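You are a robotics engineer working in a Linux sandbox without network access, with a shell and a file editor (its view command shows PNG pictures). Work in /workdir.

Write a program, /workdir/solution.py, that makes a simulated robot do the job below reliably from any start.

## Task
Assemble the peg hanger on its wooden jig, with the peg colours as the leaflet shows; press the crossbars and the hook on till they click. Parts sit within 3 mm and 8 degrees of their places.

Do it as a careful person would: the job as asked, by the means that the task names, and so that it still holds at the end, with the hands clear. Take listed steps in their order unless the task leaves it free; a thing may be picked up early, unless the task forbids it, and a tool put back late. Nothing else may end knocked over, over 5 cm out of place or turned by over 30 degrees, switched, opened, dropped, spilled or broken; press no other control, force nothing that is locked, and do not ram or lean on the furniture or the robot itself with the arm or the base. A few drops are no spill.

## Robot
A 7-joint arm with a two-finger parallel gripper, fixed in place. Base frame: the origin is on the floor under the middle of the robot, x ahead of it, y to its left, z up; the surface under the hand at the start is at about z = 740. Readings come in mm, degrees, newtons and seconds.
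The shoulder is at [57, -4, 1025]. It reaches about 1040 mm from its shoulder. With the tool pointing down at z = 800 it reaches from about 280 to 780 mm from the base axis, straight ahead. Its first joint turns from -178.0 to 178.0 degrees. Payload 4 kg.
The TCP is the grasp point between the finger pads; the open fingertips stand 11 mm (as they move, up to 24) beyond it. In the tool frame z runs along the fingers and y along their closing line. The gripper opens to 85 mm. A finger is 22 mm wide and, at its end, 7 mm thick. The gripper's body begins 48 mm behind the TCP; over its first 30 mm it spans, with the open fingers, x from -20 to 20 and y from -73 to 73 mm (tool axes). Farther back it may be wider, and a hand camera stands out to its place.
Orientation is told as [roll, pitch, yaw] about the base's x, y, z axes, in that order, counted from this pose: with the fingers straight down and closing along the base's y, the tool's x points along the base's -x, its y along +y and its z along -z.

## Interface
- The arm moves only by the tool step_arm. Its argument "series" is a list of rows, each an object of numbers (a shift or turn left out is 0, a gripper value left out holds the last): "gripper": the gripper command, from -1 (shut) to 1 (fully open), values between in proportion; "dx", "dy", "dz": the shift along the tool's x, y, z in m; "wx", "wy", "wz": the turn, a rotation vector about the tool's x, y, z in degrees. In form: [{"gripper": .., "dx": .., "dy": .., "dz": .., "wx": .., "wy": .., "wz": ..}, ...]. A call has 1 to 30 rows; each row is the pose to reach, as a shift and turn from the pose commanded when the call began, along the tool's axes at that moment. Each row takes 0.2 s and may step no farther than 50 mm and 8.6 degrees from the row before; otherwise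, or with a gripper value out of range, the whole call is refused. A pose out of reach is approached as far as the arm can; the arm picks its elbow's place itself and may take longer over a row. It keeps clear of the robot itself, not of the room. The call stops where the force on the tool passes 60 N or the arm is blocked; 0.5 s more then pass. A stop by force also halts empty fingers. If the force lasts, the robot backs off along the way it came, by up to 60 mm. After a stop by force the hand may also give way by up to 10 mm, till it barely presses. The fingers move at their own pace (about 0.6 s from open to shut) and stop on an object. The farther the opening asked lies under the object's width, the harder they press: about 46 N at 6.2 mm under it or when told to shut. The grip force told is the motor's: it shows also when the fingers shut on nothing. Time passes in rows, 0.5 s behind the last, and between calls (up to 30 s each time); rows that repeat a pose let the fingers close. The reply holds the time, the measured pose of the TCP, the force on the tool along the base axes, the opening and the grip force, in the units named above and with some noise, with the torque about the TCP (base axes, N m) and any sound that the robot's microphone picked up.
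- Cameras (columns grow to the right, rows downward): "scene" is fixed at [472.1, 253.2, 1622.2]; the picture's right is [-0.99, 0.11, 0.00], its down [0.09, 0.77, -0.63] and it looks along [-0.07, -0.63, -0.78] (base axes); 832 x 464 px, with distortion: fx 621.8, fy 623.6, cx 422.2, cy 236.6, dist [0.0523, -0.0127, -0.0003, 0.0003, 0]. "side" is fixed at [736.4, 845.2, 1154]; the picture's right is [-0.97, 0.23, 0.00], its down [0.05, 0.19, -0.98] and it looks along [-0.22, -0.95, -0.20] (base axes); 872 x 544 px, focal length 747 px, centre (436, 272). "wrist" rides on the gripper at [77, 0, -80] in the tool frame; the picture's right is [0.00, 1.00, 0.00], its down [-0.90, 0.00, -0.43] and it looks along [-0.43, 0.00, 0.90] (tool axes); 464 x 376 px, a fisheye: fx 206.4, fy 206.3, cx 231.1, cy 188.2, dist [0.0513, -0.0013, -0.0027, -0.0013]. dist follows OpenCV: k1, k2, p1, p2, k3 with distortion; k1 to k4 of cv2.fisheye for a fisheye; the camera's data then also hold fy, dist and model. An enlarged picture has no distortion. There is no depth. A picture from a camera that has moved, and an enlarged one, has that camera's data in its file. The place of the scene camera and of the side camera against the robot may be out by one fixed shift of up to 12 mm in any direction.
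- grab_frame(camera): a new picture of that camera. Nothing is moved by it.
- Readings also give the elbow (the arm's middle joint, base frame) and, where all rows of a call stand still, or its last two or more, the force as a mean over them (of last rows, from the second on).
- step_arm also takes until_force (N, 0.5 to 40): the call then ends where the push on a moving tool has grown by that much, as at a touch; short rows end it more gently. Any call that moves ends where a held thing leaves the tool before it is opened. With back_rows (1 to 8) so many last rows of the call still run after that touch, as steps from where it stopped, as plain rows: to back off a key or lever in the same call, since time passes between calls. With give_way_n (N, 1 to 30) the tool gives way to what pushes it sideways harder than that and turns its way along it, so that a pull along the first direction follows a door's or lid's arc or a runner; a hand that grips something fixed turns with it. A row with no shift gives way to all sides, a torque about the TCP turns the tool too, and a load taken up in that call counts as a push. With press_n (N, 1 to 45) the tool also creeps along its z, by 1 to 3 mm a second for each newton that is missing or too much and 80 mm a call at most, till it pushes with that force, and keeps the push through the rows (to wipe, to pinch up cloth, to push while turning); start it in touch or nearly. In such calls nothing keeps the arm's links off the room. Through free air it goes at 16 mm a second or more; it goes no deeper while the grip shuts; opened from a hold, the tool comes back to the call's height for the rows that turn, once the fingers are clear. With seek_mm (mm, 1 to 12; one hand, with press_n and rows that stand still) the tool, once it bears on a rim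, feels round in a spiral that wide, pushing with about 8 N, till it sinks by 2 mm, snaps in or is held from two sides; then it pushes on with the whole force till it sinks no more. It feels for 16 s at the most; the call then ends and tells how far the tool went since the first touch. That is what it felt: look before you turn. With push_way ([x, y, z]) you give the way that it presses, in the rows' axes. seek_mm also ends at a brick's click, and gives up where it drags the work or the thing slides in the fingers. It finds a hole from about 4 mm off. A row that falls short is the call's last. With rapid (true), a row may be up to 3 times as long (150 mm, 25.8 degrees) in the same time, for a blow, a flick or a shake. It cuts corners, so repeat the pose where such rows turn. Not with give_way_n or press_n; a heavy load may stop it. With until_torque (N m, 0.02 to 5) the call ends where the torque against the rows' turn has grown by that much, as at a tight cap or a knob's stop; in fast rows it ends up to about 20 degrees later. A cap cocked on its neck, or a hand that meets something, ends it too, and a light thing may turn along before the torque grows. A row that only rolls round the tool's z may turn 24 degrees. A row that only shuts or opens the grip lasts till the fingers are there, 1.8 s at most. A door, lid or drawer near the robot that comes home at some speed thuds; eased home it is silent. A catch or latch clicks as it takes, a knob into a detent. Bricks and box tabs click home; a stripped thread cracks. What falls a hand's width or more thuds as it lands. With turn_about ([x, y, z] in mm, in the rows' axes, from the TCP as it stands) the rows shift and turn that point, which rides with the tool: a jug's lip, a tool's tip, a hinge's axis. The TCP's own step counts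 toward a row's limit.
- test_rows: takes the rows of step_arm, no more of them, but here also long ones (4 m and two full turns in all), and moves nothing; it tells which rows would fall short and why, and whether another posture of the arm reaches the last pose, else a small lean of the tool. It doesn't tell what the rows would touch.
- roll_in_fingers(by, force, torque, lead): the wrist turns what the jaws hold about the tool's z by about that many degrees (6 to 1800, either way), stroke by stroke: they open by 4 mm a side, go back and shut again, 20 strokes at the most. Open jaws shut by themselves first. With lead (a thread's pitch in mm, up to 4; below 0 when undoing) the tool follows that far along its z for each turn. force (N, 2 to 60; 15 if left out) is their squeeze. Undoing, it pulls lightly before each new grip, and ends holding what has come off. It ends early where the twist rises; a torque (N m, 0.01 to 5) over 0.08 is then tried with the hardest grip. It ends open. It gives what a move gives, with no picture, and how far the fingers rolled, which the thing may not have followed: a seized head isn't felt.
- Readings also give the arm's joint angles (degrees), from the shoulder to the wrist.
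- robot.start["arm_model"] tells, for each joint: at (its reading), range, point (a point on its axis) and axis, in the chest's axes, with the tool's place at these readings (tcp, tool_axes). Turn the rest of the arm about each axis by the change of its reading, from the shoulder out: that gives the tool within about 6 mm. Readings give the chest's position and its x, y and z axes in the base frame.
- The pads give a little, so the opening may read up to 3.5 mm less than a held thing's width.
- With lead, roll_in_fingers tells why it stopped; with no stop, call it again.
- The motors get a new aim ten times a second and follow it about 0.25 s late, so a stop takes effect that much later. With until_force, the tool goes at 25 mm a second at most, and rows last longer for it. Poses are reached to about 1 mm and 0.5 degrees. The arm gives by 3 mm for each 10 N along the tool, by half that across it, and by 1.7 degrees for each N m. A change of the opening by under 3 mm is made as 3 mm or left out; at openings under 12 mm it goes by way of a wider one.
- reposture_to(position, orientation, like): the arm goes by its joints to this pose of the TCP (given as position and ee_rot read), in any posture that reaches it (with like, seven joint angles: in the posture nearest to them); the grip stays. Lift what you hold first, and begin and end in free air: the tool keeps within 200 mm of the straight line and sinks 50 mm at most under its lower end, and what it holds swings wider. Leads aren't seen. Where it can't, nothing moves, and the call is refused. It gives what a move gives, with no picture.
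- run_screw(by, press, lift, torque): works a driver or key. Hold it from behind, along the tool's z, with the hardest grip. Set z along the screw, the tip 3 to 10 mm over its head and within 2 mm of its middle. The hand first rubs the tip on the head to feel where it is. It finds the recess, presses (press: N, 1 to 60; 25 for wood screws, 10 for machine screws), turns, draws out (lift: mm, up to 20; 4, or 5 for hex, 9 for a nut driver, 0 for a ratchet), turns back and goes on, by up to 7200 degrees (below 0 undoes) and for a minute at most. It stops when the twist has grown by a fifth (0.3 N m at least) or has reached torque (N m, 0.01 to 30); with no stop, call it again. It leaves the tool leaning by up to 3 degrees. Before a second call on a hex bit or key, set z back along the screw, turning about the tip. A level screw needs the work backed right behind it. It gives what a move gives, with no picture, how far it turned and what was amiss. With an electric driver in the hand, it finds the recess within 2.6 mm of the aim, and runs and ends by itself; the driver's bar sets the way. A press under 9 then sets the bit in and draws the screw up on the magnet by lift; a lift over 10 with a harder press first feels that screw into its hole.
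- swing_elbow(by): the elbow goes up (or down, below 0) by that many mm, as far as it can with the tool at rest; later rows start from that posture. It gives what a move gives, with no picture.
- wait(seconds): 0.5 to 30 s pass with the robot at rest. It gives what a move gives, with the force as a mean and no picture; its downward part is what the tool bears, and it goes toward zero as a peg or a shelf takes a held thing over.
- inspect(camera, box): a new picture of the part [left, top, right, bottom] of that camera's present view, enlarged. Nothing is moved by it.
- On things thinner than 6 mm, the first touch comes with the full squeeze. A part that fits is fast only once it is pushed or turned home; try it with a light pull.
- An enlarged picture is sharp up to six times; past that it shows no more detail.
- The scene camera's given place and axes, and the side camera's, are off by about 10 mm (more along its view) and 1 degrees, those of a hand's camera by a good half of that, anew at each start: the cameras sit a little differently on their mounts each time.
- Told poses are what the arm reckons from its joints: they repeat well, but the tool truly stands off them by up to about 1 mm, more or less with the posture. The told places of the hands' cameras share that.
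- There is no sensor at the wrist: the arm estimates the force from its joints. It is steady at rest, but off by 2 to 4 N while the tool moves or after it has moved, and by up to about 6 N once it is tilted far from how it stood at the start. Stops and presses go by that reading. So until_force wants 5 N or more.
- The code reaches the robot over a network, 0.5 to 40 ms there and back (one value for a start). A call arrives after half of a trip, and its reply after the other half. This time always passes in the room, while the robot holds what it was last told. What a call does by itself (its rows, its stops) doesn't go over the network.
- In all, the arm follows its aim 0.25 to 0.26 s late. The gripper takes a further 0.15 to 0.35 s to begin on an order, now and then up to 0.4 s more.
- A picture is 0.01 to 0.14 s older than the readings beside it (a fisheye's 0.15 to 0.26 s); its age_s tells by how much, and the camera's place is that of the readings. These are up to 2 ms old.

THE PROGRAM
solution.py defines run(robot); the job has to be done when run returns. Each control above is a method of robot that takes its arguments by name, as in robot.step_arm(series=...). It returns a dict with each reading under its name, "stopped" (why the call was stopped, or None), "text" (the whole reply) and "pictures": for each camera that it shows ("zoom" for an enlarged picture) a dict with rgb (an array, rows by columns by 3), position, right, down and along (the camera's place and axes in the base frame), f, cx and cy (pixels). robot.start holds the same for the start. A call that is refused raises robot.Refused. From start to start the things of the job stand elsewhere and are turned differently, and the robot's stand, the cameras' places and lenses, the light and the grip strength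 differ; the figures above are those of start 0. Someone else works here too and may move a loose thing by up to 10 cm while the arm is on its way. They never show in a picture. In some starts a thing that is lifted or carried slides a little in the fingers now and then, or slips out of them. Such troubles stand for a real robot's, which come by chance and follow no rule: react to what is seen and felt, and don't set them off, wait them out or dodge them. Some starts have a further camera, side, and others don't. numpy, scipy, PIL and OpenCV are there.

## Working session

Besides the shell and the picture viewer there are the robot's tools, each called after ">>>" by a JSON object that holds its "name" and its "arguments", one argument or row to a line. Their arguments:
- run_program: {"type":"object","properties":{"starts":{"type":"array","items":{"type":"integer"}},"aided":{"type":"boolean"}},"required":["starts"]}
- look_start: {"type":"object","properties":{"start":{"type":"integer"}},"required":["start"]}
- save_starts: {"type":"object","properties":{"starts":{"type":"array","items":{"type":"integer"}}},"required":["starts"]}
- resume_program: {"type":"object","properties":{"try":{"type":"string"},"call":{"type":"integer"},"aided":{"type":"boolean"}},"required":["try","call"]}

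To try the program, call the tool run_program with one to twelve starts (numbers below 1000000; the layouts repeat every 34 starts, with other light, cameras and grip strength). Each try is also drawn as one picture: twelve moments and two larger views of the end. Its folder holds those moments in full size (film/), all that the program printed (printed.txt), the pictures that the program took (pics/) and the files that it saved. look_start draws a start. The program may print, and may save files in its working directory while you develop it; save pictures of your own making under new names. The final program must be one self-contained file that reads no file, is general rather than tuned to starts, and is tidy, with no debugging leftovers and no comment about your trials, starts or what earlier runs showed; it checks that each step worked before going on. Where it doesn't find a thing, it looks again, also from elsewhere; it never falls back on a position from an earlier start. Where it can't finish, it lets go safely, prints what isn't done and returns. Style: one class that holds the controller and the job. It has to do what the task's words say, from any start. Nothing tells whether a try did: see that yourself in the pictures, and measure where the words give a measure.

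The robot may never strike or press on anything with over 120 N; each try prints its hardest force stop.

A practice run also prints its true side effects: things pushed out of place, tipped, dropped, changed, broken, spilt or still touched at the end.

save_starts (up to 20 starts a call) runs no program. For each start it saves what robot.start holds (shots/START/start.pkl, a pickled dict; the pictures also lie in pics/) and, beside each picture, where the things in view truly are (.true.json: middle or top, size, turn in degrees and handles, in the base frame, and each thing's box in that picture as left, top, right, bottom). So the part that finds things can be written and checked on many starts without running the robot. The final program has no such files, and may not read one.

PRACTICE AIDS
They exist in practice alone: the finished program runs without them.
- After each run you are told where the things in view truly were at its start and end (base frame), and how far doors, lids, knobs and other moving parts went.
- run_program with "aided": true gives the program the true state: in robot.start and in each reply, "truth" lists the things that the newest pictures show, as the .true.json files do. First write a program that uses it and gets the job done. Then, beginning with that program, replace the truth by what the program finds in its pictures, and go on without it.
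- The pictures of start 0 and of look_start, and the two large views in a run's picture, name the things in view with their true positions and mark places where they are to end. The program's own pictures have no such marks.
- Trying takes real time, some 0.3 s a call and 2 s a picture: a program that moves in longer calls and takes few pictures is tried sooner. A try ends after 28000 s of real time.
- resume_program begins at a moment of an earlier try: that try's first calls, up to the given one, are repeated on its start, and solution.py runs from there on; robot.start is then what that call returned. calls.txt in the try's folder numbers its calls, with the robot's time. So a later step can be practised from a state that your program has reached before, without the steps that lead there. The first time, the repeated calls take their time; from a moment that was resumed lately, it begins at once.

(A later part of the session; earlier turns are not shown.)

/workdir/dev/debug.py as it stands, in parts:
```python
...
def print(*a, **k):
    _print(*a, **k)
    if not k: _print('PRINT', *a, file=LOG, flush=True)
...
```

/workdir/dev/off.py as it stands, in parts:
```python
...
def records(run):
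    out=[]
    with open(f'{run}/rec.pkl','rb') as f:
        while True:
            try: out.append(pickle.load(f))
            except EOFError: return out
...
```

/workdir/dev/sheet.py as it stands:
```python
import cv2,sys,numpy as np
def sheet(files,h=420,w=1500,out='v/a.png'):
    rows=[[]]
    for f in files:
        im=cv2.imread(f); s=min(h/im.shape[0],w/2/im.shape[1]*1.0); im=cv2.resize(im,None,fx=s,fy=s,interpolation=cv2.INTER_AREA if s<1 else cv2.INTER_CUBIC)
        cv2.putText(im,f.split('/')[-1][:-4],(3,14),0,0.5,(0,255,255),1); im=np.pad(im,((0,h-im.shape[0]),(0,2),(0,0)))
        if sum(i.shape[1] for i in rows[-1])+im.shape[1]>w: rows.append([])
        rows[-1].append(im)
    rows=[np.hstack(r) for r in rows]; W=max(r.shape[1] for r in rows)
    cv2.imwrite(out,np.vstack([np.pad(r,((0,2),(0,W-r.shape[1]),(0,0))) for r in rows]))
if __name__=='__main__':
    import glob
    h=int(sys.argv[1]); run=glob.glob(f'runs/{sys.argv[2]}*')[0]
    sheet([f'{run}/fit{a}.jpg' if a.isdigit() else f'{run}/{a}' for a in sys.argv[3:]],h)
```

```bash
cd /workdir; L=runs/024_start213/log.txt; grep -n "PICK\|PRINT\|found\|left the tool\|SET_DOWN" $L | cut -c1-190 | head -50
```

```text
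33:#33   found crossbar [215.8 -1.9 -0][0 -0 98.3]
34:#33   found crossbar [-5.6 116.2 0][-0 0 -161.8]
35:#33   found crossbar [139.6 88.6 0][-0 -0 -72.4]
36:#33   found spine [302.4 6.4 -0][0 -0 71.9]
37:#33   found hook [-403.2 16.3 9.5][-38.1 110.4 -101.2]
39:#35 PICK spine [302.4 6.4 -0][0 -0 71.9] site [0 0 5] w 16 side 1 tilt 0 0 0 cost 0 -> [0 0 70][0 0 0]
58:#51 PICK crossbar [-5.6 116.2 0][-0 0 -161.8] site [-20 0 4] w 19 side -1 tilt 0 0 0 cost 12 -> [75 0 80][-0 -0 -90]
64:#57  step6  [13.6 122.1 65.8] psi 18 lean 0 err [0.2 -0.4 -0.1] 0.2 F [0 1 2] op 0.0 stopped in row 6: the held thing left the too ['stopped in row 6: the held thing left the tool; the co
65:PRINT the arm was stopped on its way (stopped in row 6: the held thing left the tool; the commanded pose is now the measured one)
98:#82   found crossbar [-4.8 122.1 0][0 0 13.8]
99:#82   found crossbar [215.7 -1.9 -0][0 0 98.3]
100:#82   found crossbar [139.4 88.6 0][-0 -0 -72.4]
101:#82   found hook [-403.5 16.5 9.5][-38.1 110.5 -101.2]
102:#82 PICK crossbar [139.4 88.6 0][-0 -0 -72.4] site [-20 0 4] w 19 side -1 tilt 0 0 0 cost 11 -> [75 0 80][-0 -0 -90]
138:#114 PICK crossbar [-4.8 122.1 0][0 0 13.8] site [20 0 4] w 19 side -1 tilt -4 0 0 cost 15 -> [0 0 80][-0 -0 -90]
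175:#147 PICK crossbar [215.7 -1.9 -0][0 0 98.3] site [0 0 4] w 19 side 1 tilt 0 0 0 cost 0 -> [-75 0 80][0 0 90]
201:#170 PICK red peg [-265.1 49.4 6][0 0 0.2] site [0 0 62] w 12 side 1 tilt 0 0 0 cost 0 -> [75 -68 51][0 0 0]
226:#191 PICK red peg [-225.1 49.6 6][0 0 0.2] site [0 0 62] w 12 side 1 tilt 0 0 0 cost 0 -> [75 -33 51][0 0 0]
248:#209 PICK red peg [-185.2 89.7 6][0 0 0.2] site [0 0 62] w 12 side 1 tilt 0 0 0 cost 0 -> [75 33 51][0 0 0]
270:#227 PICK red peg [-304.9 9.2 6][0 0 0.2] site [0 0 62] w 12 side -1 tilt 0 0 0 cost 1 -> [75 68 51][0 0 0]
295:#249 PICK yellow peg [-264.9 9.4 6][0 0 0.2] site [0 0 62] w 12 side 1 tilt 0 0 0 cost 0 -> [0 -68 51][0 0 0]
320:#271 PICK yellow peg [-225.2 89.6 6][0 0 0.2] site [0 0 62] w 12 side 1 tilt 0 0 0 cost 0 -> [0 -33 51][0 0 0]
342:#289 PICK yellow peg [-184.9 9.7 6][0 0 0.2] site [0 0 62] w 12 side 1 tilt 0 0 0 cost 0 -> [0 33 51][0 0 0]
350:#296  step11  [-65.7 36.1 185.1] psi -0 lean 0 err [-66 -13.9 10.6] 0.4 F [-2 1 1] op 0.0 stopped in row 6: the held thing left the too ['heard: thud', 'stopped in row 6: the held thing 
351:PRINT the arm was stopped on its way (stopped in row 6: the held thing left the tool; the commanded pose is now the measured one)
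408:#359   found hook [-403.1 16.6 9.5][-37.9 110.5 -101.3]
409:#359 PICK yellow peg [-305.2 89.2 6][0 0 0.2] site [0 0 62] w 12 side -1 tilt 0 0 0 cost 0 -> [0 33 51][0 0 0]
431:PRINT no yellow peg is to be found
494:#440   found hook [-403.2 16.5 9.5][-38 110.5 -101.3]
495:PRINT no yellow peg is to be found
554:#504   found hook [-403.3 16.6 9.5][-38 110.5 -101.3]
555:PRINT no yellow peg is to be found
615:#569   found hook [-403.2 16.5 9.5][-37.9 110.5 -101.3]
616:PRINT no yellow peg is to be found
617:PRINT Not done: yellow peg, blue peg, blue peg, blue peg, blue peg, hook
619:PRINT calls 570 cpu 58 clock 888.8
```

```bash
cd /workdir && L=runs/024_start209/log.txt; n=$(grep -n "PRINT" $L | head -1 | cut -d: -f1); grep -n "PICK" $L | cut -c1-150 | sed -n 13,20p; sed -n "$((n-75)),$((n-35))p" $L | cut -c1-150
```

```text
339:#296 PICK yellow peg [-306 88.8 6][0 0 0.2] site [0 0 62] w 12 side -1 tilt 0 0 0 cost 0 -> [0 68 51][0 0 0]
364:#318 PICK blue peg [-305.9 48.8 6][0 0 0.2] site [0 0 62] w 12 side -1 tilt 0 0 0 cost 0 -> [-75 -68 51][0 0 0]
389:#339 PICK blue peg [-266 89 6][0 0 0.2] site [0 0 62] w 12 side 1 tilt 0 0 0 cost 0 -> [-75 -33 51][0 0 0]
411:#358 PICK blue peg [-225.7 9.1 6][0 0 0.2] site [0 0 62] w 12 side 1 tilt 0 0 0 cost 0 -> [-75 33 51][0 0 0]
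433:#376 PICK blue peg [-185.9 49.3 6][0 0 0.2] site [0 0 62] w 12 side 1 tilt 0 0 0 cost 0 -> [-75 68 51][0 0 0]
561:#476 PICK blue peg [315.8 70.4 0][-0 -0 2.1] site [0 0 62] w 12 side 1 tilt 0 0 0 cost 0 -> [-75 68 51][0 0 0]
687:#574 PICK blue peg [316.2 71 0][-0 -0 3.3] site [0 0 62] w 12 side 1 tilt 0 0 0 cost 0 -> [-75 68 51][0 0 0]
812:#671 PICK blue peg [316.5 71.8 0][-0 -0 5.9] site [0 0 62] w 12 side 1 tilt 0 0 0 cost 0 -> [-75 68 51][0 0 0]
#379  step3  [-185.3 49.6 137] psi 0 lean 0 err [0.1 0 0] 0.4 F [0 0 2] op 20.3  
#380  step18 uf [-185.3 49.9 76.5] psi 0 lean 0 err [0.1 0.3 -0.5] 0.4 F [1 -1 1] op 20.3  
#381  step3 g0 [-185.3 49.7 76.7] psi -0 lean 0 err [0.1 0.2 -0.3] 0.4 F [1 -1 2] op 11.9  
#382  step7  [-185.8 49 117.3] psi -0 lean 0 err [-0.3 -0.5 0.3] 0.4 F [-1 -1 0] op 11.9  
#382 INSERT blue peg
#383  step9  [-74.8 50.4 174.7] psi -0 lean 0 err [0.1 0.4 -0] 0.2 F [0 1 2] op 11.9  
#384  fit127 blue peg v1 sup 0.87 [-0.1 0.2 71][0.1 179.8 0.2] d [-0.1 0.2 0.3] [0.2 -0.2 -0.1]
#385  step3  [-75.5 49.9 167.7] psi -0 lean 0 err [-0.6 0.3 -0.3] 0.2 F [-1 1 1] op 11.9  
#386  step16 uf [-75.4 49.4 159] psi -0 lean 0 err [-0.4 -0.3 12] 0.2 F [-1 0 2] op 11.5 stopped in row 11: the force on the tool chan ["stopped in ro
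#387  step3  [-74.3 49.7 164] psi 0 lean 0 err [0.6 0.1 0] 0.3 F [0 0 0] op 11.5  
#388  fit128 blue peg v1 sup 0.87 [0.3 0.1 71][0.2 -179.8 -0.3] d [-0.1 -0.1 0] [0.1 -0 0.2]
#388  fit129 crossbar v1 sup 0.96 [-74.3 -0.7 80][-0 0 91.4] d [0.7 -0.7 0] [-0 -0 1.4]
#389  step3  [-75.8 66.8 163.2] psi 2 lean 0 err [0.2 -0 0.2] 0.2 F [1 0 -1] op 11.5  
#390  step7 uf [-75.4 67.3 157.5] psi 2 lean 1 err [0.6 0.4 -0.1] 0.2 F [0 -1 0] op 11.5  
#391  fit130 crossbar v1 sup 0.94 [-75.1 -0.7 80.9][-1.8 1.8 90] d [-0.1 -0.5 0.9] [-2.3 -0 0]
#392  step8  [-75.4 66.9 175.1] psi 2 lean 1 err [0.5 0 0.1] 0.2 F [0 2 -2] op 11.5  
#393  step6  [-75.2 49.8 175] psi 0 lean 1 err [-0.2 0.2 0] 0.2 F [1 0 0] op 11.5  
#394  fit131 blue peg v1 sup 0.88 [0 0.5 71.2][1 -179.8 0.2] d [-0.1 -0.1 0.2] [0.1 0.2 0.5]
#395  step3  [-75.2 49.9 168.1] psi 1 lean 0 err [0.1 0.2 -0.1] 0.2 F [0 0 2] op 11.5  
#396  step16 uf [-75.2 49.5 159.2] psi 1 lean 1 err [0 -0.1 12] 0.2 F [-1 0 1] op 11.5 stopped in row 11: the force on the tool chan ["stopped in row 
#397  step3  [-75 49.3 163.7] psi 1 lean 0 err [0.3 -0.3 -0.5] 0.4 F [0 0 -1] op 11.5  
#398  fit132 blue peg v1 sup 0.87 [-0.4 -0 71.2][-1.2 179.8 0.5] d [0 0 0] [-0 -0.1 0.1]
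#398  fit133 crossbar v1 sup 0.81 [-74.7 -0.7 80][-0 0 91.3] d [0.3 -0.7 0] [-0 -0 1.3]
#399  step3  [-76.4 67.8 163.1] psi 2 lean 0 err [0 0.8 -0.1] 0.2 F [0 0 0] op 11.5  
#400  step3  [-76.6 66.6 163.2] psi 2 lean 0 err [-0.1 -0.3 0] 0.3 F [0 1 -1] op 11.5  
#401  step7 uf [-76.5 67 157.1] psi 2 lean 0 err [-0.1 0 -0.7] 0.2 F [0 0 2] op 11.5  
#402  fit134 crossbar v1 sup 0.94 [-75.2 -0.7 80.7][-1.8 1.8 90] d [-0.2 -0.5 0.7] [-2.2 -0 0]
#403  step8  [-76.3 67.1 175.3] psi 2 lean 0 err [0.2 0.1 0.1] 0.3 F [0 0 0] op 11.5  
#404  step6  [-75.2 49.5 175.2] psi 1 lean 1 err [0 -0.2 -0] 0.4 F [1 0 1] op 11.5  
#405  fit135 blue peg v1 sup 0.86 [-0.1 0.6 71.3][1.6 -179.9 0.4] d [0 -0.1 0.1] [0 0.1 0.2]
#406  step3  [-75.1 49.2 168] psi 1 lean 1 err [0.1 -0.5 -0.3] 0.3 F [0 -1 1] op 11.5  
#407  step16 uf [-75.3 49.3 158.9] psi 1 lean 1 err [-0.1 -0.4 11.6] 0.3 F [-1 0 2] op 11.5 stopped in row 11: the force on the tool chan ["stopped in
#408  step3  [-75.1 49.8 163.6] psi 1 lean 0 err [-0.1 0.1 -0.3] 0.2 F [1 0 -1] op 11.5  
#409  fit136 blue peg v1 sup 0.88 [-0.3 0.3 70.9][-1.5 179.7 -0] d [0 0 0] [-0.1 -0.1 -0.1]
#409  fit137 crossbar v1 sup 0.94 [-74.7 -0.6 80][-0 0 91.3] d [0.3 -0.6 0] [-0 -0 1.3]
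#410  step3  [-74.7 68 162.5] psi 2 lean 0 err [0.6 0.8 -0.4] 0.3 F [2 0 0] op 11.5  
#411  step3  [-75.3 67.3 162.4] psi 2 lean 0 err [-0.1 0.2 -0.5] 0.3 F [0 0 0] op 11.5  
#412  step7 uf [-75.5 67.3 157.6] psi 2 lean 0 err [-0.3 0.1 0.1] 0.3 F [-1 0 2] op 11.5  
#413  fit138 crossbar v1 sup 0.94 [-75.2 -0.8 80.6][-1.8 1.8 90] d [-0.2 -0.6 0.6] [-2.3 -0 0]
#414  step8  [-75.4 67 175] psi 2 lean 0 err [-0.1 -0.2 0.1] 0.3 F [-1 0 -2] op 11.5  
#415  step6  [-75.2 50.2 175.2] psi 1 lean 0 err [-0.2 0.4 0.3] 0.3 F [0 0 0] op 11.5  
```

```bash
cd /workdir && L=runs/024_start213/log.txt; sed -n '58,66p;342,356p' $L | cut -c1-140; python - <<'EOF'
exec(open('dev/off.py').read())
R=records('runs/024_start213')
for n in (57,296): print(R[n][2]['text'][:900]); print([ (round(r['dx']*1000),round(r['dy']*1000),round(r['dz']*1000)) for r in R[n][1]['series']])
print(R[295][2]['clock'],R[294][2]['clock'],R[56][2]['clock'])
EOF
grep -n "crossbar v1" runs/024_start209/log.txt | sed -n '7,34p' | cut -c1-120; python dev/sheet.py 400 024_start209 125 129 130
```

```text
#51 PICK crossbar [-5.6 116.2 0][-0 0 -161.8] site [-20 0 4] w 19 side -1 tilt 0 0 0 cost 12 -> [75 0 80][-0 -0 -90]
#52  step8 g29 [13.6 122.7 96.2] psi 18 lean 0 err [0.2 0.2 0.3] 0.2 F [-1 0 0] op 28.9  
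#53  fit20 crossbar v1 sup 0.98 [-5.5 116.2 0][-0 -0 -161.9] d [0.1 -0.1 0] [-0 0 -0.1]
#54  step3  [13 122.1 86.5] psi 18 lean 0 err [-0.5 -0.3 0.6] 0.2 F [0 0 2] op 28.9  
#55  step18 uf [13.7 122.3 25.6] psi 18 lean 0 err [0.2 -0.1 -0.3] 0.2 F [1 -1 2] op 28.9  
#56  step3 g0 [13.7 122.3 25.7] psi 18 lean 0 err [0.2 -0.1 -0.2] 0.2 F [1 -1 2] op 19.2  
#57  step6  [13.6 122.1 65.8] psi 18 lean 0 err [0.2 -0.4 -0.1] 0.2 F [0 1 2] op 0.0 stopped in row 6: the held thing left the too ['stopped
PRINT the arm was stopped on its way (stopped in row 6: the held thing left the tool; the commanded pose is now the measured one)
#58  step9  [13.6 121.8 125.9] psi 18 lean 0 err [-0.1 -0.2 0.1] 0.0 F [-1 -2 0] op 0.0  
#289 PICK yellow peg [-184.9 9.7 6][0 0 0.2] site [0 0 62] w 12 side 1 tilt 0 0 0 cost 0 -> [0 33 51][0 0 0]
#290  step8 g21 [-184.6 10.1 146.7] psi 0 lean 0 err [0.3 0.4 -0.3] 0.1 F [0 0 1] op 20.5  
#291  fit85 yellow peg v1 sup 0.87 [-184.6 9.3 6][0 0 0.1] d [0.3 -0.4 0] [0 0 -0.2]
#292  step3  [-184 9.4 136.4] psi 0 lean 0 err [0.6 0.1 -0.6] 0.3 F [-2 1 1] op 20.5  
#293  step17 uf [-184.3 9.7 76.3] psi -0 lean 0 err [0.2 0.5 -0.7] 0.4 F [-2 0 3] op 20.5  
#294  step3 g0 [-184.3 9.7 76.5] psi -0 lean 0 err [0.2 0.5 -0.5] 0.4 F [-2 0 3] op 11.9  
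#295  step7  [-184.1 9 116.2] psi -0 lean 0 err [0.5 -0.2 -0.8] 0.4 F [-2 1 0] op 11.9  
#295 INSERT yellow peg
#296  step11  [-65.7 36.1 185.1] psi -0 lean 0 err [-66 -13.9 10.6] 0.4 F [-2 1 1] op 0.0 stopped in row 6: the held thing left the too ['he
PRINT the arm was stopped on its way (stopped in row 6: the held thing left the tool; the commanded pose is now the measured one)
#297  step9  [-65.5 36.2 245] psi -0 lean 0 err [0.2 0.1 -0.1] 0.1 F [0 -2 -1] op 0.0  ['heard: thud, thud, thud']
#297 REVIEW
#298  step6 g85 [-16 30 248.2] psi 0 lean 15 err [0.4 0 0.4] 0.3 F [-1 -2 -2] op 84.8  
#300  step20 g85 [0.2 64.5 243.5] psi 90 lean 20 err [0.2 -0.5 0] 0.2 F [1 0 -1] op 84.8  
#302  step20 g85 [16.4 30.2 247.4] psi 180 lean 15 err [0 0.2 -0.4] 0.2 F [-2 0 3] op 84.8  
clock: 92.0
position: [354.9, -370.3, 805.3]
ee_rot: [0.1, 0.1, 62.9]
wrist_force: [-0.5, 0.6, 1.8]
mean force: [-0.49, 0.63, 2.12]
wrist_torque: [-0.13, 0.06, 0.0]
opening: 0.0
finger_force: 36.8
joint angles: [-45.6, 39.2, 9.1, 99.7, -8.4, 41.7, -58.2]
elbow: [242.9, -194.0, 1349.9]
joints allow a turn about the tool's z of: [160.0, -290.0]
chest position: [-0.0, 0.0, 1024.8]
chest axes: [[1.0, 0.0, 0.0], [0.0, 1.0, 0.0], [0.0, 0.0, 1.0]]
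stopped in row 6: the held thing left the tool; the commanded pose is now the measured one
[(0, 0, -10), (0, 0, -20), (0, 0, -30), (0, 0, -40), (0, 0, -40), (0, 0, -40)]
clock: 481.1
position: [359.3, -487.2, 924.6]
ee_rot: [0.0, 0.1, 44.5]
wrist_force: [-2.2, 0.7, 1.2]
wrist_torque: [-0.03, -0.19, -0.06]
opening: 0.0
finger_force: 34.3
joint angles: [-46.0, 42.2, 24.6, 69.7, -17.0, 71.6, -65.3]
elbow: [253.0, -209.0, 1335.1]
joints allow a turn about the tool's z of: [130.0, -280.0]
chest position: [-0.1, -0.1, 1024.7]
chest axes: [[1.0, 0.0, 0.0], [0.0, 1.0, 0.0], [0.0, 0.0, 1.0]]
heard: thud
stopped in row 6: the held thing left the tool; the commanded pose is now the measured one
[(0, 0, -34), (0, 0, -68), (-37, 8, -68), (-74, 16, -68), (-111, 25, -68), (-148, 33, -68), (-185, 41, -68), (-185, 41, -58), (-185, 41, -58), (-185, 41, -58), (-185, 41, -58)]
479.5 477.6 90.7
142:#128  fit58 crossbar v1 sup 0.75 [-50.6 0.1 26.6][0.5 -179.3 0.5] d [-0.4 -0 0.4] [0 0.4 0.3]
158:#143  fit60 crossbar v1 sup 0.98 [-74.8 -0.2 81.3][-0.1 -0.1 91] d [-0.2 0 1.3] [0 -0.1 1]
183:#164  fit64 crossbar v1 sup 0.97 [75.8 -0.1 80][-0 0 90.1] d [0.8 -0.1 0] [-0 -0 0.1]
187:#168  fit65 crossbar v1 sup 0.77 [76 -0.3 80][-0.5 0.5 89.8] d [1 -0.2 0] [-0.7 -0 -0.2]
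189:#170  fit66 crossbar v1 sup 0.78 [75.9 -0.2 79.8][-0.5 0.5 89.8] d [0.9 -0.1 -0.2] [-0.6 -0 -0.2]
209:#186  fit71 crossbar v1 sup 0.96 [75.2 0.2 80][-0 0 90.1] d [0.2 0.2 0] [-0 -0 0.1]
231:#204  fit76 crossbar v1 sup 0.97 [75.7 -0.1 80][-0 0 90.1] d [0.7 -0.1 -0] [-0 0 0.1]
255:#225  fit81 crossbar v1 sup 0.96 [74.6 -0.2 80][-0 0 89.9] d [-0.4 -0.2 0] [-0 -0 -0.1]
258:#228  fit82 crossbar v1 sup 0.94 [75 -0.3 80.3][-0.2 0.2 90] d [0 -0.3 0.3] [-0.3 0 -0]
260:#230  fit83 crossbar v1 sup 0.94 [75 -0.2 80.3][-0.2 0.2 90] d [0 -0.2 0.3] [-0.2 0 -0]
280:#247  fit88 crossbar v1 sup 0.96 [0.6 -0.4 80][-0 0 90.2] d [0.6 -0.4 0] [-0 -0 0.2]
284:#251  fit89 crossbar v1 sup 0.76 [0.8 -0.6 79.9][-0.5 0.5 89.8] d [0.8 -0.6 -0.1] [-0.7 -0 -0.2]
286:#253  fit90 crossbar v1 sup 0.76 [0.8 -0.7 80.1][-0.5 0.5 89.8] d [0.8 -0.6 0.1] [-0.7 -0 -0.2]
306:#269  fit95 crossbar v1 sup 0.94 [0.8 -0.7 80][-0 0 90.1] d [0.8 -0.7 0] [-0 -0 0.1]
329:#288  fit100 crossbar v1 sup 0.97 [0.5 -0.4 80][-0 0 90.1] d [0.5 -0.4 -0] [-0 0 0.1]
353:#309  fit105 crossbar v1 sup 0.96 [-0.5 -0.4 80][-0 -0 89.9] d [-0.5 -0.4 0] [0 -0 -0.1]
356:#312  fit106 crossbar v1 sup 0.94 [-0.2 -0.5 80.6][-0.3 0.3 90] d [-0.2 -0.5 0.6] [-0.3 0 0]
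358:#314  fit107 crossbar v1 sup 0.94 [-0.2 -0.5 80.5][-0.3 0.3 90] d [-0.2 -0.4 0.5] [-0.3 0 0]
378:#330  fit112 crossbar v1 sup 0.84 [-75.1 -1 80][0 0 91.1] d [-0.1 -1 0] [-0 0 1.1]
381:#333  fit113 crossbar v1 sup 0.73 [-75.6 -0.6 78.7][0.6 -0.6 90.6] d [-0.6 -0.7 -1.3] [0.8 -0 0.6]
383:#335  fit114 crossbar v1 sup 0.70 [-75.7 -0.7 78.7][0.6 -0.6 90.6] d [-0.7 -0.8 -1.3] [0.8 0 0.6]
403:#352  fit119 crossbar v1 sup 0.87 [-74.2 -0.9 80][-0 0 91.3] d [0.8 -0.9 0] [-0 -0 1.3]
425:#370  fit124 crossbar v1 sup 0.97 [-74.5 -0.6 80][-0 0 91.3] d [0.5 -0.6 0] [-0 -0 1.3]
447:#388  fit129 crossbar v1 sup 0.96 [-74.3 -0.7 80][-0 0 91.4] d [0.7 -0.7 0] [-0 -0 1.4]
450:#391  fit130 crossbar v1 sup 0.94 [-75.1 -0.7 80.9][-1.8 1.8 90] d [-0.1 -0.5 0.9] [-2.3 -0 0]
458:#398  fit133 crossbar v1 sup 0.81 [-74.7 -0.7 80][-0 0 91.3] d [0.3 -0.7 0] [-0 -0 1.3]
462:#402  fit134 crossbar v1 sup 0.94 [-75.2 -0.7 80.7][-1.8 1.8 90] d [-0.2 -0.5 0.7] [-2.2 -0 0]
470:#409  fit137 crossbar v1 sup 0.94 [-74.7 -0.6 80][-0 0 91.3] d [0.3 -0.6 0] [-0 -0 1.3]
```

View /workdir/v/a.png

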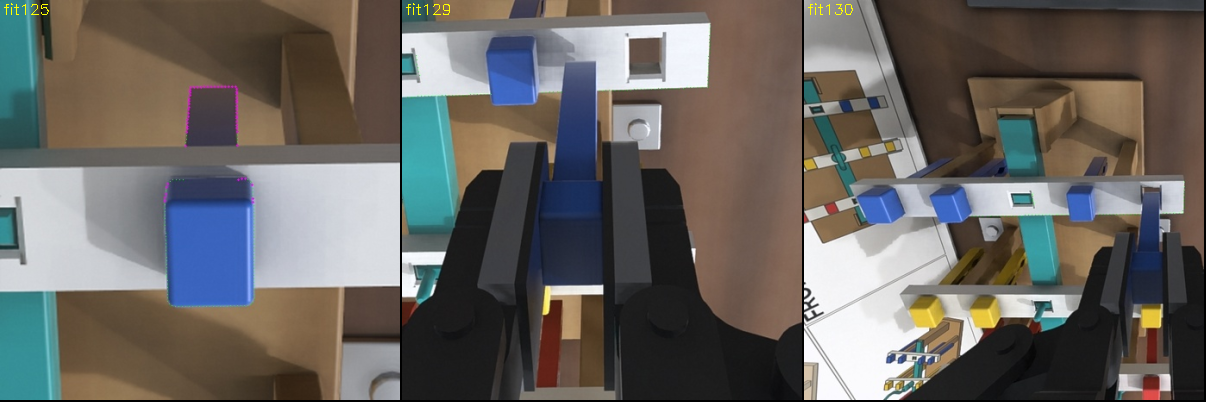

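```bash
cd /workdir && L=runs/024_start205/log.txt; grep "found\|PICK" $L | head -12 | cut -c1-150; L=runs/024_start207/log.txt; n=$(grep -n "PICK hook" $L | head -3 | cut -d: -f1 | tail -1); grep "PICK hook" $L | cut -c1-150; n=$(grep -n "INSERT hook" $L | head -1 | cut -d: -f1); sed -n "$((n-7)),$((n+24))p" $L | cut -c1-130
```

```text
#33   found crossbar [216.2 36.2 0][0 -0 106.5]
#33   found crossbar [273.3 55.7 -0][-0 0 89.3]
#33   found crossbar [141.4 16.5 -0][0 0 -86.6]
#33   found spine [339.4 -99.8 -0][-0 0 76.3]
#33   found hook [-114.9 77.6 9.5][-88.4 40.9 -37.5]
#35 PICK hook [-114.9 77.6 9.5][-88.4 40.9 -37.5] site [14 0 59] w 11 side -1 tilt 0 0 0 cost 35 -> [314.2 40.9 9.5][-92.6 24.8 -22.7]
#48 PICK spine [339.4 -99.8 -0][-0 0 76.3] site [0 0 5] w 16 side 1 tilt 10 0 0 cost 7 -> [0 0 70][0 0 0]
#66 PICK crossbar [216.2 36.2 0][0 -0 106.5] site [0 0 4] w 19 side 1 tilt 0 0 0 cost 0 -> [75 0 80][0 0 90]
#86 PICK crossbar [273.3 55.7 -0][-0 0 89.3] site [0 0 4] w 19 side 1 tilt 0 0 0 cost 0 -> [0 0 80][0 0 90]
#129   found crossbar [141.4 16.7 -0][0 -0 93.4]
#129   found hook [315.7 41.5 9.5][-92.8 23.8 -21.8]
#154   found crossbar [141.4 16.9 -0][-0 -0 93.4]
#35 PICK hook [-134.2 47.6 9.5][-16.3 -124.7 114.3] site [-8 0 65] w 11 side -1 tilt 0 0 0 cost 61 -> [292.1 36.1 9.5][-95 -0 -0]
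#368 PICK hook [291.6 35.5 9.5][-95 0.2 -0.2] site [0 0 17] w 16 side 1 tilt -42 0 0 cost 37 -> [251.9 72.1 -0][0 0 120]
#385 PICK hook [252 72 0][0 0 119.6] site [0 0 24] w 6 side 1 tilt 0 0 0 cost 0 -> [0 0 88][0 0 0]
#466 PICK hook [249.4 71.9 0][-0 0 2.8] site [0 0 24] w 6 side 1 tilt 0 0 0 cost 0 -> [0 0 88][0 0 0]
#548 PICK hook [250.1 71.2 0][-0 0 3.6] site [0 0 24] w 6 side 1 tilt 0 0 0 cost 0 -> [0 0 88][0 0 0]
#626 PICK hook [250.7 70.2 -0][-0 -0 3.2] site [0 0 24] w 6 side 1 tilt 0 0 0 cost 0 -> [0 0 88][0 0 0]
#385 PICK hook [252 72 0][0 0 119.6] site [0 0 24] w 6 side 1 tilt 0 0 0 cost 0 -> [0 0 88][0 0 0]
#387  step27 g22 [252.3 71.9 113.1] psi 120 lean 0 err [0.3 -0.1 -0.4] 0.3 F [-1 2 2] op 22.0  
#388  fit105 hook v1 sup 0.98 [251.4 71.9 0][-0 0.1 120.7] d [-0.6 -0.1 0] [-0.1 -0 1]
#389  step3  [251.3 71.9 103.3] psi 121 lean 0 err [-0.1 -0 -0.2] 0.2 F [-1 3 1] op 22.0  
#390  step17 uf [251.4 71.8 43.7] psi 121 lean 0 err [0 -0.1 0.2] 0.2 F [0 2 3] op 22.0  
#391  step3 g0 [251.7 71.8 44.5] psi 121 lean 0 err [0.3 -0.1 1] 0.4 F [-1 2 4] op 6.5  
#392  step7  [252.1 72 83.7] psi 121 lean 0 err [0.7 0.1 0.2] 0.3 F [0 1 -1] op 6.5  
#392 INSERT hook
#393  step23  [-0.1 -0.1 159.2] psi 0 lean 0 err [0.2 -0.1 -0.3] 0.2 F [-1 2 0] op 6.5  
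#394  fit106 hook v1 sup 0.76 [-1.4 0.3 47.1][-0.1 178.8 -0.3] d [-0.4 0.2 2.6] [-0.2 -1 0.1]
#395  fit107 spine v1 sup 0.92 [0.6 -0.3 70][-0 0 0] d [0.6 -0.3 -0] [-0 0 0]
#396  step3  [-0.2 -0.7 150.6] psi 0 lean 1 err [-0.3 -0.2 0.4] 0.1 F [0 0 0] op 6.5  
#397  step8 uf [0.1 -0.8 143.9] psi 0 lean 1 err [0 -0.3 0.2] 0.2 F [-2 1 0] op 6.5  
#398  step10 uf [0 -0.8 143.5] psi 0 lean 1 err [-0.1 -0.3 10.8] 0.1 F [-2 1 1] op 6.5 stopped in row 5: the force on the tool cha
#399  step9  [0.4 -0.2 161.7] psi -0 lean 1 err [0.4 0.3 -0.5] 0.3 F [-2 2 0] op 6.5  
#400  step3  [0.4 -0.2 161.6] psi -0 lean 1 err [0.9 -0.1 -0.6] 0.3 F [-1 2 0] op 6.5  
#401  fit108 hook v1 sup 0.58 [-1.3 0.3 48.7][-0.9 179.4 -0.5] d [-0.4 -0.1 1.5] [-0.3 -0.8 0.5]
#402  fit137 spine v1 sup 0.92 [0.7 -0.4 70][-0 -0 0.1] d [0.7 -0.4 -0] [-0 -0 0.1]
#403  step3  [-0.6 0.2 151.7] psi 1 lean 2 err [-0.6 0.6 0] 0.2 F [1 1 2] op 6.5  
#404  step3  [-0 -0.9 151.6] psi 1 lean 2 err [0 -0.5 -0.1] 0.2 F [1 1 2] op 6.5  
#405  step8 uf [-0.4 -0.6 145.2] psi 1 lean 2 err [-0.3 -0.1 0] 0.2 F [1 1 1] op 6.5  
#406  step10 uf [-0.4 -1 143.5] psi 1 lean 2 err [-0.4 -0.6 9.3] 0.3 F [0 1 2] op 6.5 stopped in row 6: the force on the tool chan
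#407  step9  [-0.6 -0.1 163] psi 1 lean 2 err [-0.6 0.4 -0.7] 0.1 F [0 1 1] op 6.5  
#408  step3  [-0.6 -0.1 164] psi 1 lean 2 err [0.2 -0 0.3] 0.1 F [0 1 1] op 6.5  
#409  fit138 hook v1 sup 0.61 [-1.3 -0 49.4][-1.5 179.4 -0.1] d [-0.2 -0.1 0.7] [-0.1 -0.6 0.4]
#410  fit139 spine v1 sup 0.92 [0.6 -0.4 70][-0 0 0.1] d [0.6 -0.4 -0] [-0 0 0.1]
#411  step3  [0.6 0.6 152.5] psi 1 lean 2 err [-0.2 0.9 0.1] 0.4 F [-1 0 2] op 6.5  
#412  step3  [1.3 -0.4 152.5] psi 1 lean 2 err [0.5 -0.1 0.1] 0.4 F [-1 1 2] op 6.5  
#413  step8 uf [1.1 -0.6 146.1] psi 1 lean 2 err [0.2 -0.3 0.2] 0.4 F [0 1 2] op 6.5  
#414  step10 uf [1 -0.3 143.4] psi 1 lean 2 err [0.1 -0 8.5] 0.4 F [0 1 3] op 6.5 stopped in row 7: the force on the tool chang ["
#415  step10  [1.1 -0.6 164.1] psi 1 lean 3 err [0.2 -0.3 -0.3] 0.4 F [-1 0 -2] op 6.5  
#416  step3  [-0.4 0.4 164.5] psi 1 lean 3 err [0.4 0.4 0.1] 0.4 F [-1 2 -1] op 6.5  
```

```bash
cd /workdir && L=runs/024_start210/log.txt; n=$(grep -n "PRINT" $L | head -1 | cut -d: -f1); sed -n "$((n-11)),$((n+8))p" $L | cut -c1-150; grep "PICK hook" $L | cut -c1-150; for s in 210 211; do L=runs/024_start$s/log.txt; n=$(grep -n "INSERT hook" $L | head -1 | cut -d: -f1); sed -n "$((n)),$((n+16))p" $L | cut -c1-110; done
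```

```text
#355  fit100 hook v1 sup 0.95 [-360.3 -6.1 9.5][-18.3 111 -100.1] d [0 0.3 -1] [0.9 -3.4 -0.6]
#356  step3  [-318 -49.6 91.9] psi 90 lean 0 err [0.4 0.6 0.6] 0.3 F [2 0 0] op 20.3  
#357  step3  [-318.9 -49.8 91.1] psi 90 lean 0 err [-0.5 0.4 -0.2] 0.5 F [2 0 0] op 20.3  
#358  step22 uf [-318.8 -49.8 31] psi 90 lean 0 err [-0.3 0.4 8.7] 0.2 F [0 0 0] op 20.3 stopped in row 20: the force on the tool chan ["stopped in ro
#359  step3  [-318.2 -50.7 31.1] psi 90 lean 0 err [0.3 -0.5 -0.5] 0.2 F [0 -1 -1] op 20.3  
#360  step3  [-318.2 -50.7 31.1] psi 90 lean 0 err [0.2 -0.4 -0.5] 0.2 F [0 -1 -1] op 20.3  
#361  step3 g0 [-318.8 -51.6 36] psi 90 lean 0 err [-0.4 -1.3 4.5] 0.5 F [1 1 5] op 7.2  
#362  step7  [-318.3 -50.7 71.6] psi 90 lean 0 err [0.1 -0.3 0.1] 0.3 F [2 0 -1] op 7.2  
#362 SET_DOWN
#363  step22  [256.2 25.3 59.8] psi 30 lean 5 err [-0.7 0.8 -0.8] 0.3 F [1 1 -1] op 7.2  
#364  fit101 hook v1 sup 0.31 [-46.7 42.2 15.4][77.2 44.4 46.8] d [-3 -0.7 -6.3] [0 0.8 -1]
PRINT the hook cannot be made out in the fingers
#365  step8  [256.2 25.8 119.1] psi 30 lean 5 err [-0 0.6 -0.7] 0.0 F [1 1 -2] op 7.2  
#366  step11  [243.2 27.6 80.1] psi 0 lean 5 err [0.1 -0.1 -0.5] 0.1 F [2 0 0] op 7.2  
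#367  step20 uf [243.1 25.5 30.6] psi 0 lean 5 err [0 -2.1 3.5] 0.2 F [1 -1 6] op 6.5  
#368  step2  [243.2 25.5 30.6] psi 0 lean 5 err [0.1 -0.1 0.3] 0.0 F [0 1 3] op 6.5  
#369  step3 g15 [243.2 25.4 30.4] psi 0 lean 5 err [0.1 -0.1 0.1] 0.0 F [1 1 1] op 14.8  
#370  step8  [248.1 23.1 100.1] psi 0 lean 5 err [-0.4 0.5 -0] 0.0 F [1 2 -1] op 14.8  
#370 REVIEW
#371  step11 g85 [-16.3 29.9 247.8] psi -0 lean 15 err [0 -0.1 0] 0.3 F [0 1 0] op 85.1  
#353 PICK hook [-360.6 -6.6 11.2][-22.4 112.4 -101.1] site [-14 0 59] w 11 side -1 tilt 0 0 0 cost 23 -> [273.8 83.1 9.5][-31 -115.6 106]
#394 PICK hook [305 46.1 9.5][-72.4 -73.9 67.7] site [0 0 10] w 16 side 1 tilt 0 0 0 cost 0 -> [273.8 83.1 9.5][-31 -115.6 106]
#407 PICK hook [274.1 82.6 9.5][-30.9 -115.7 106] site [0 0 17] w 16 side 1 tilt -42 0 0 cost 25 -> [255.9 52.1 -0][0 0 120]
#421 PICK hook [256.3 51.9 0][0 0 119.9] site [0 0 24] w 6 side 1 tilt 0 0 0 cost 0 -> [0 0 88][0 0 0]
#428 INSERT hook
#429  step23  [0.2 0.3 159] psi 0 lean 0 err [0.5 0.3 -0.7] 0.1 F [2 1 0] op 6.5  
#430  fit157 hook v1 sup 0.70 [0.4 0 44][0.3 -179.6 -0.1] d [0.4 0.1 -0.7] [0.1 0.5 0.2]
#431  fit158 spine v1 sup 0.83 [0.5 -0.3 70][-0 0 0] d [0.5 -0.3 -0] [-0 0 0]
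#432  step3  [0.5 -0.7 146.5] psi 0 lean 1 err [-0.1 -0.3 -0.5] 0.2 F [0 1 0] op 6.5  
#433  step8 uf [0.1 -0.5 140.5] psi 0 lean 1 err [-0.5 -0.1 0] 0.2 F [1 2 1] op 6.5  
#434  step10 uf [0.4 -0.5 133.8] psi 0 lean 0 err [-0.2 -0.1 4.3] 0.2 F [-1 2 7] op 6.5  
#434   in at [-0.2 -0.2 1.8][-0.1 0 -0.1]
#435  step3  [0.4 -0.5 133.7] psi 0 lean 0 err [-0.2 -0.1 7.2] 0.2 F [-2 3 12] op 6.5  
#436  step3  [0.3 -0.6 133.6] psi 0 lean 1 err [-0.3 -0.1 10.1] 0.3 F [-3 4 17] op 6.5  
#437  step3  [0.3 -0.4 132.7] psi 0 lean 0 err [-0.3 -0 12.2] 0.3 F [-5 5 21] op 6.5  ['heard: snap']
#438  step2  [0.3 -0.4 132.7] psi 0 lean 0 err [0 0 1.5] 0.0 F [-1 1 4] op 6.5  
#439  step3 g14 [0.4 -0.5 132.7] psi 0 lean 0 err [0.1 -0.1 1.5] 0.1 F [1 1 0] op 14.8  
#440  step8  [0.2 -0.6 202.3] psi 0 lean 0 err [0.2 -0.2 -0.4] 0.0 F [1 1 0] op 14.8  
#440 REVIEW
#441  step6 g85 [-16.6 29.5 247.7] psi 0 lean 15 err [-0.3 -0.5 -0.1] 0.2 F [1 0 -1] op 85.1  
#443  step20 g85 [-0.5 65.3 243.6] psi 90 lean 20 err [-0.5 0.3 0.2] 0.2 F [1 1 -1] op 85.1  
#411 INSERT hook
#412  step23  [0.5 -0.1 158.5] psi 0 lean 0 err [0.7 -0.1 -0.4] 0.3 F [0 3 1] op 6.5  
#413  fit109 hook v1 sup 0.52 [0.3 0.3 43.3][-0.4 -179.7 -0] d [0.3 0.3 -0.7] [-0.1 0.5 -0.2]
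#414  fit138 spine v1 sup 0.91 [0.1 -0.1 70][-0 0 0.2] d [0.1 -0.1 0] [-0 0 0.2]
#415  step3  [0.5 -0.4 146.3] psi -0 lean 0 err [0.3 0 0] 0.4 F [-1 1 2] op 6.5  
#416  step8 uf [0.1 -0.3 140.4] psi -0 lean 1 err [-0 0.1 0.6] 0.3 F [-1 2 2] op 6.5  
#417  step10 uf [-0 -0.8 133.3] psi -0 lean 0 err [-0.2 -0.5 4.5] 0.3 F [-2 3 8] op 6.5  
#417   in at [-0.1 -0.3 2][0.2 -0 -0.3]
#418  step3  [-0 -0.8 133.2] psi -0 lean 0 err [-0.2 -0.5 7.4] 0.3 F [-3 4 13] op 6.5  
#419  step3  [-0 -0.8 133.2] psi -0 lean 0 err [-0.2 -0.5 10.4] 0.3 F [-4 6 18] op 6.5  
#420  step3  [-0.1 -0.9 133.1] psi -0 lean 0 err [-0.2 -0.5 13.3] 0.3 F [-5 7 22] op 6.5  
#421  step3  [-0.2 -0.7 132.2] psi -0 lean 0 err [-0.3 -0.3 15.4] 0.2 F [-6 8 27] op 6.5  ['heard: snap']
#422  step2  [-0.2 -0.7 132.3] psi -0 lean 0 err [-0 -0 1.6] 0.0 F [-2 2 5] op 6.5  
#423  step3 g14 [0.1 -0.4 130.9] psi -0 lean 0 err [0.3 0.3 0.2] 0.1 F [-1 1 1] op 14.8  
#424  step8  [-0 -0.4 201.3] psi -0 lean 0 err [0.2 -0 0.4] 0.1 F [0 0 0] op 14.8  
#424 REVIEW
#425  step6 g85 [-16.5 29.6 248] psi 0 lean 15 err [-0.2 -0.4 0.2] 0.3 F [0 0 1] op 85.2  
```

```bash
cd /workdir && python dev/t_one.py 024_start207 2.6 106 108 && cp v/a.png v/b.png && python dev/t_one.py 024_start210 2.6 157 && python - <<'EOF'
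import cv2,numpy as np
a,b=cv2.imread('v/b.png'),cv2.imread('v/a.png'); h=max(len(a),len(b))
cv2.imwrite('v/a.png',np.hstack([np.pad(x,((0,h-len(x)),(0,4),(0,0))) for x in (a,b)]))
EOF
```

```text
106 hook 0.76 [-1.45  0.28 47.11] [ -0.13 178.85  -0.26] (464, 464, 3) 394
108 hook 0.58 [-1.3   0.31 48.67] [ -0.92 179.35  -0.53] (464, 464, 3) 412
157 hook 0.7 [ 0.45  0.03 44.02] [   0.31 -179.55   -0.08] (464, 464, 3) 585
```

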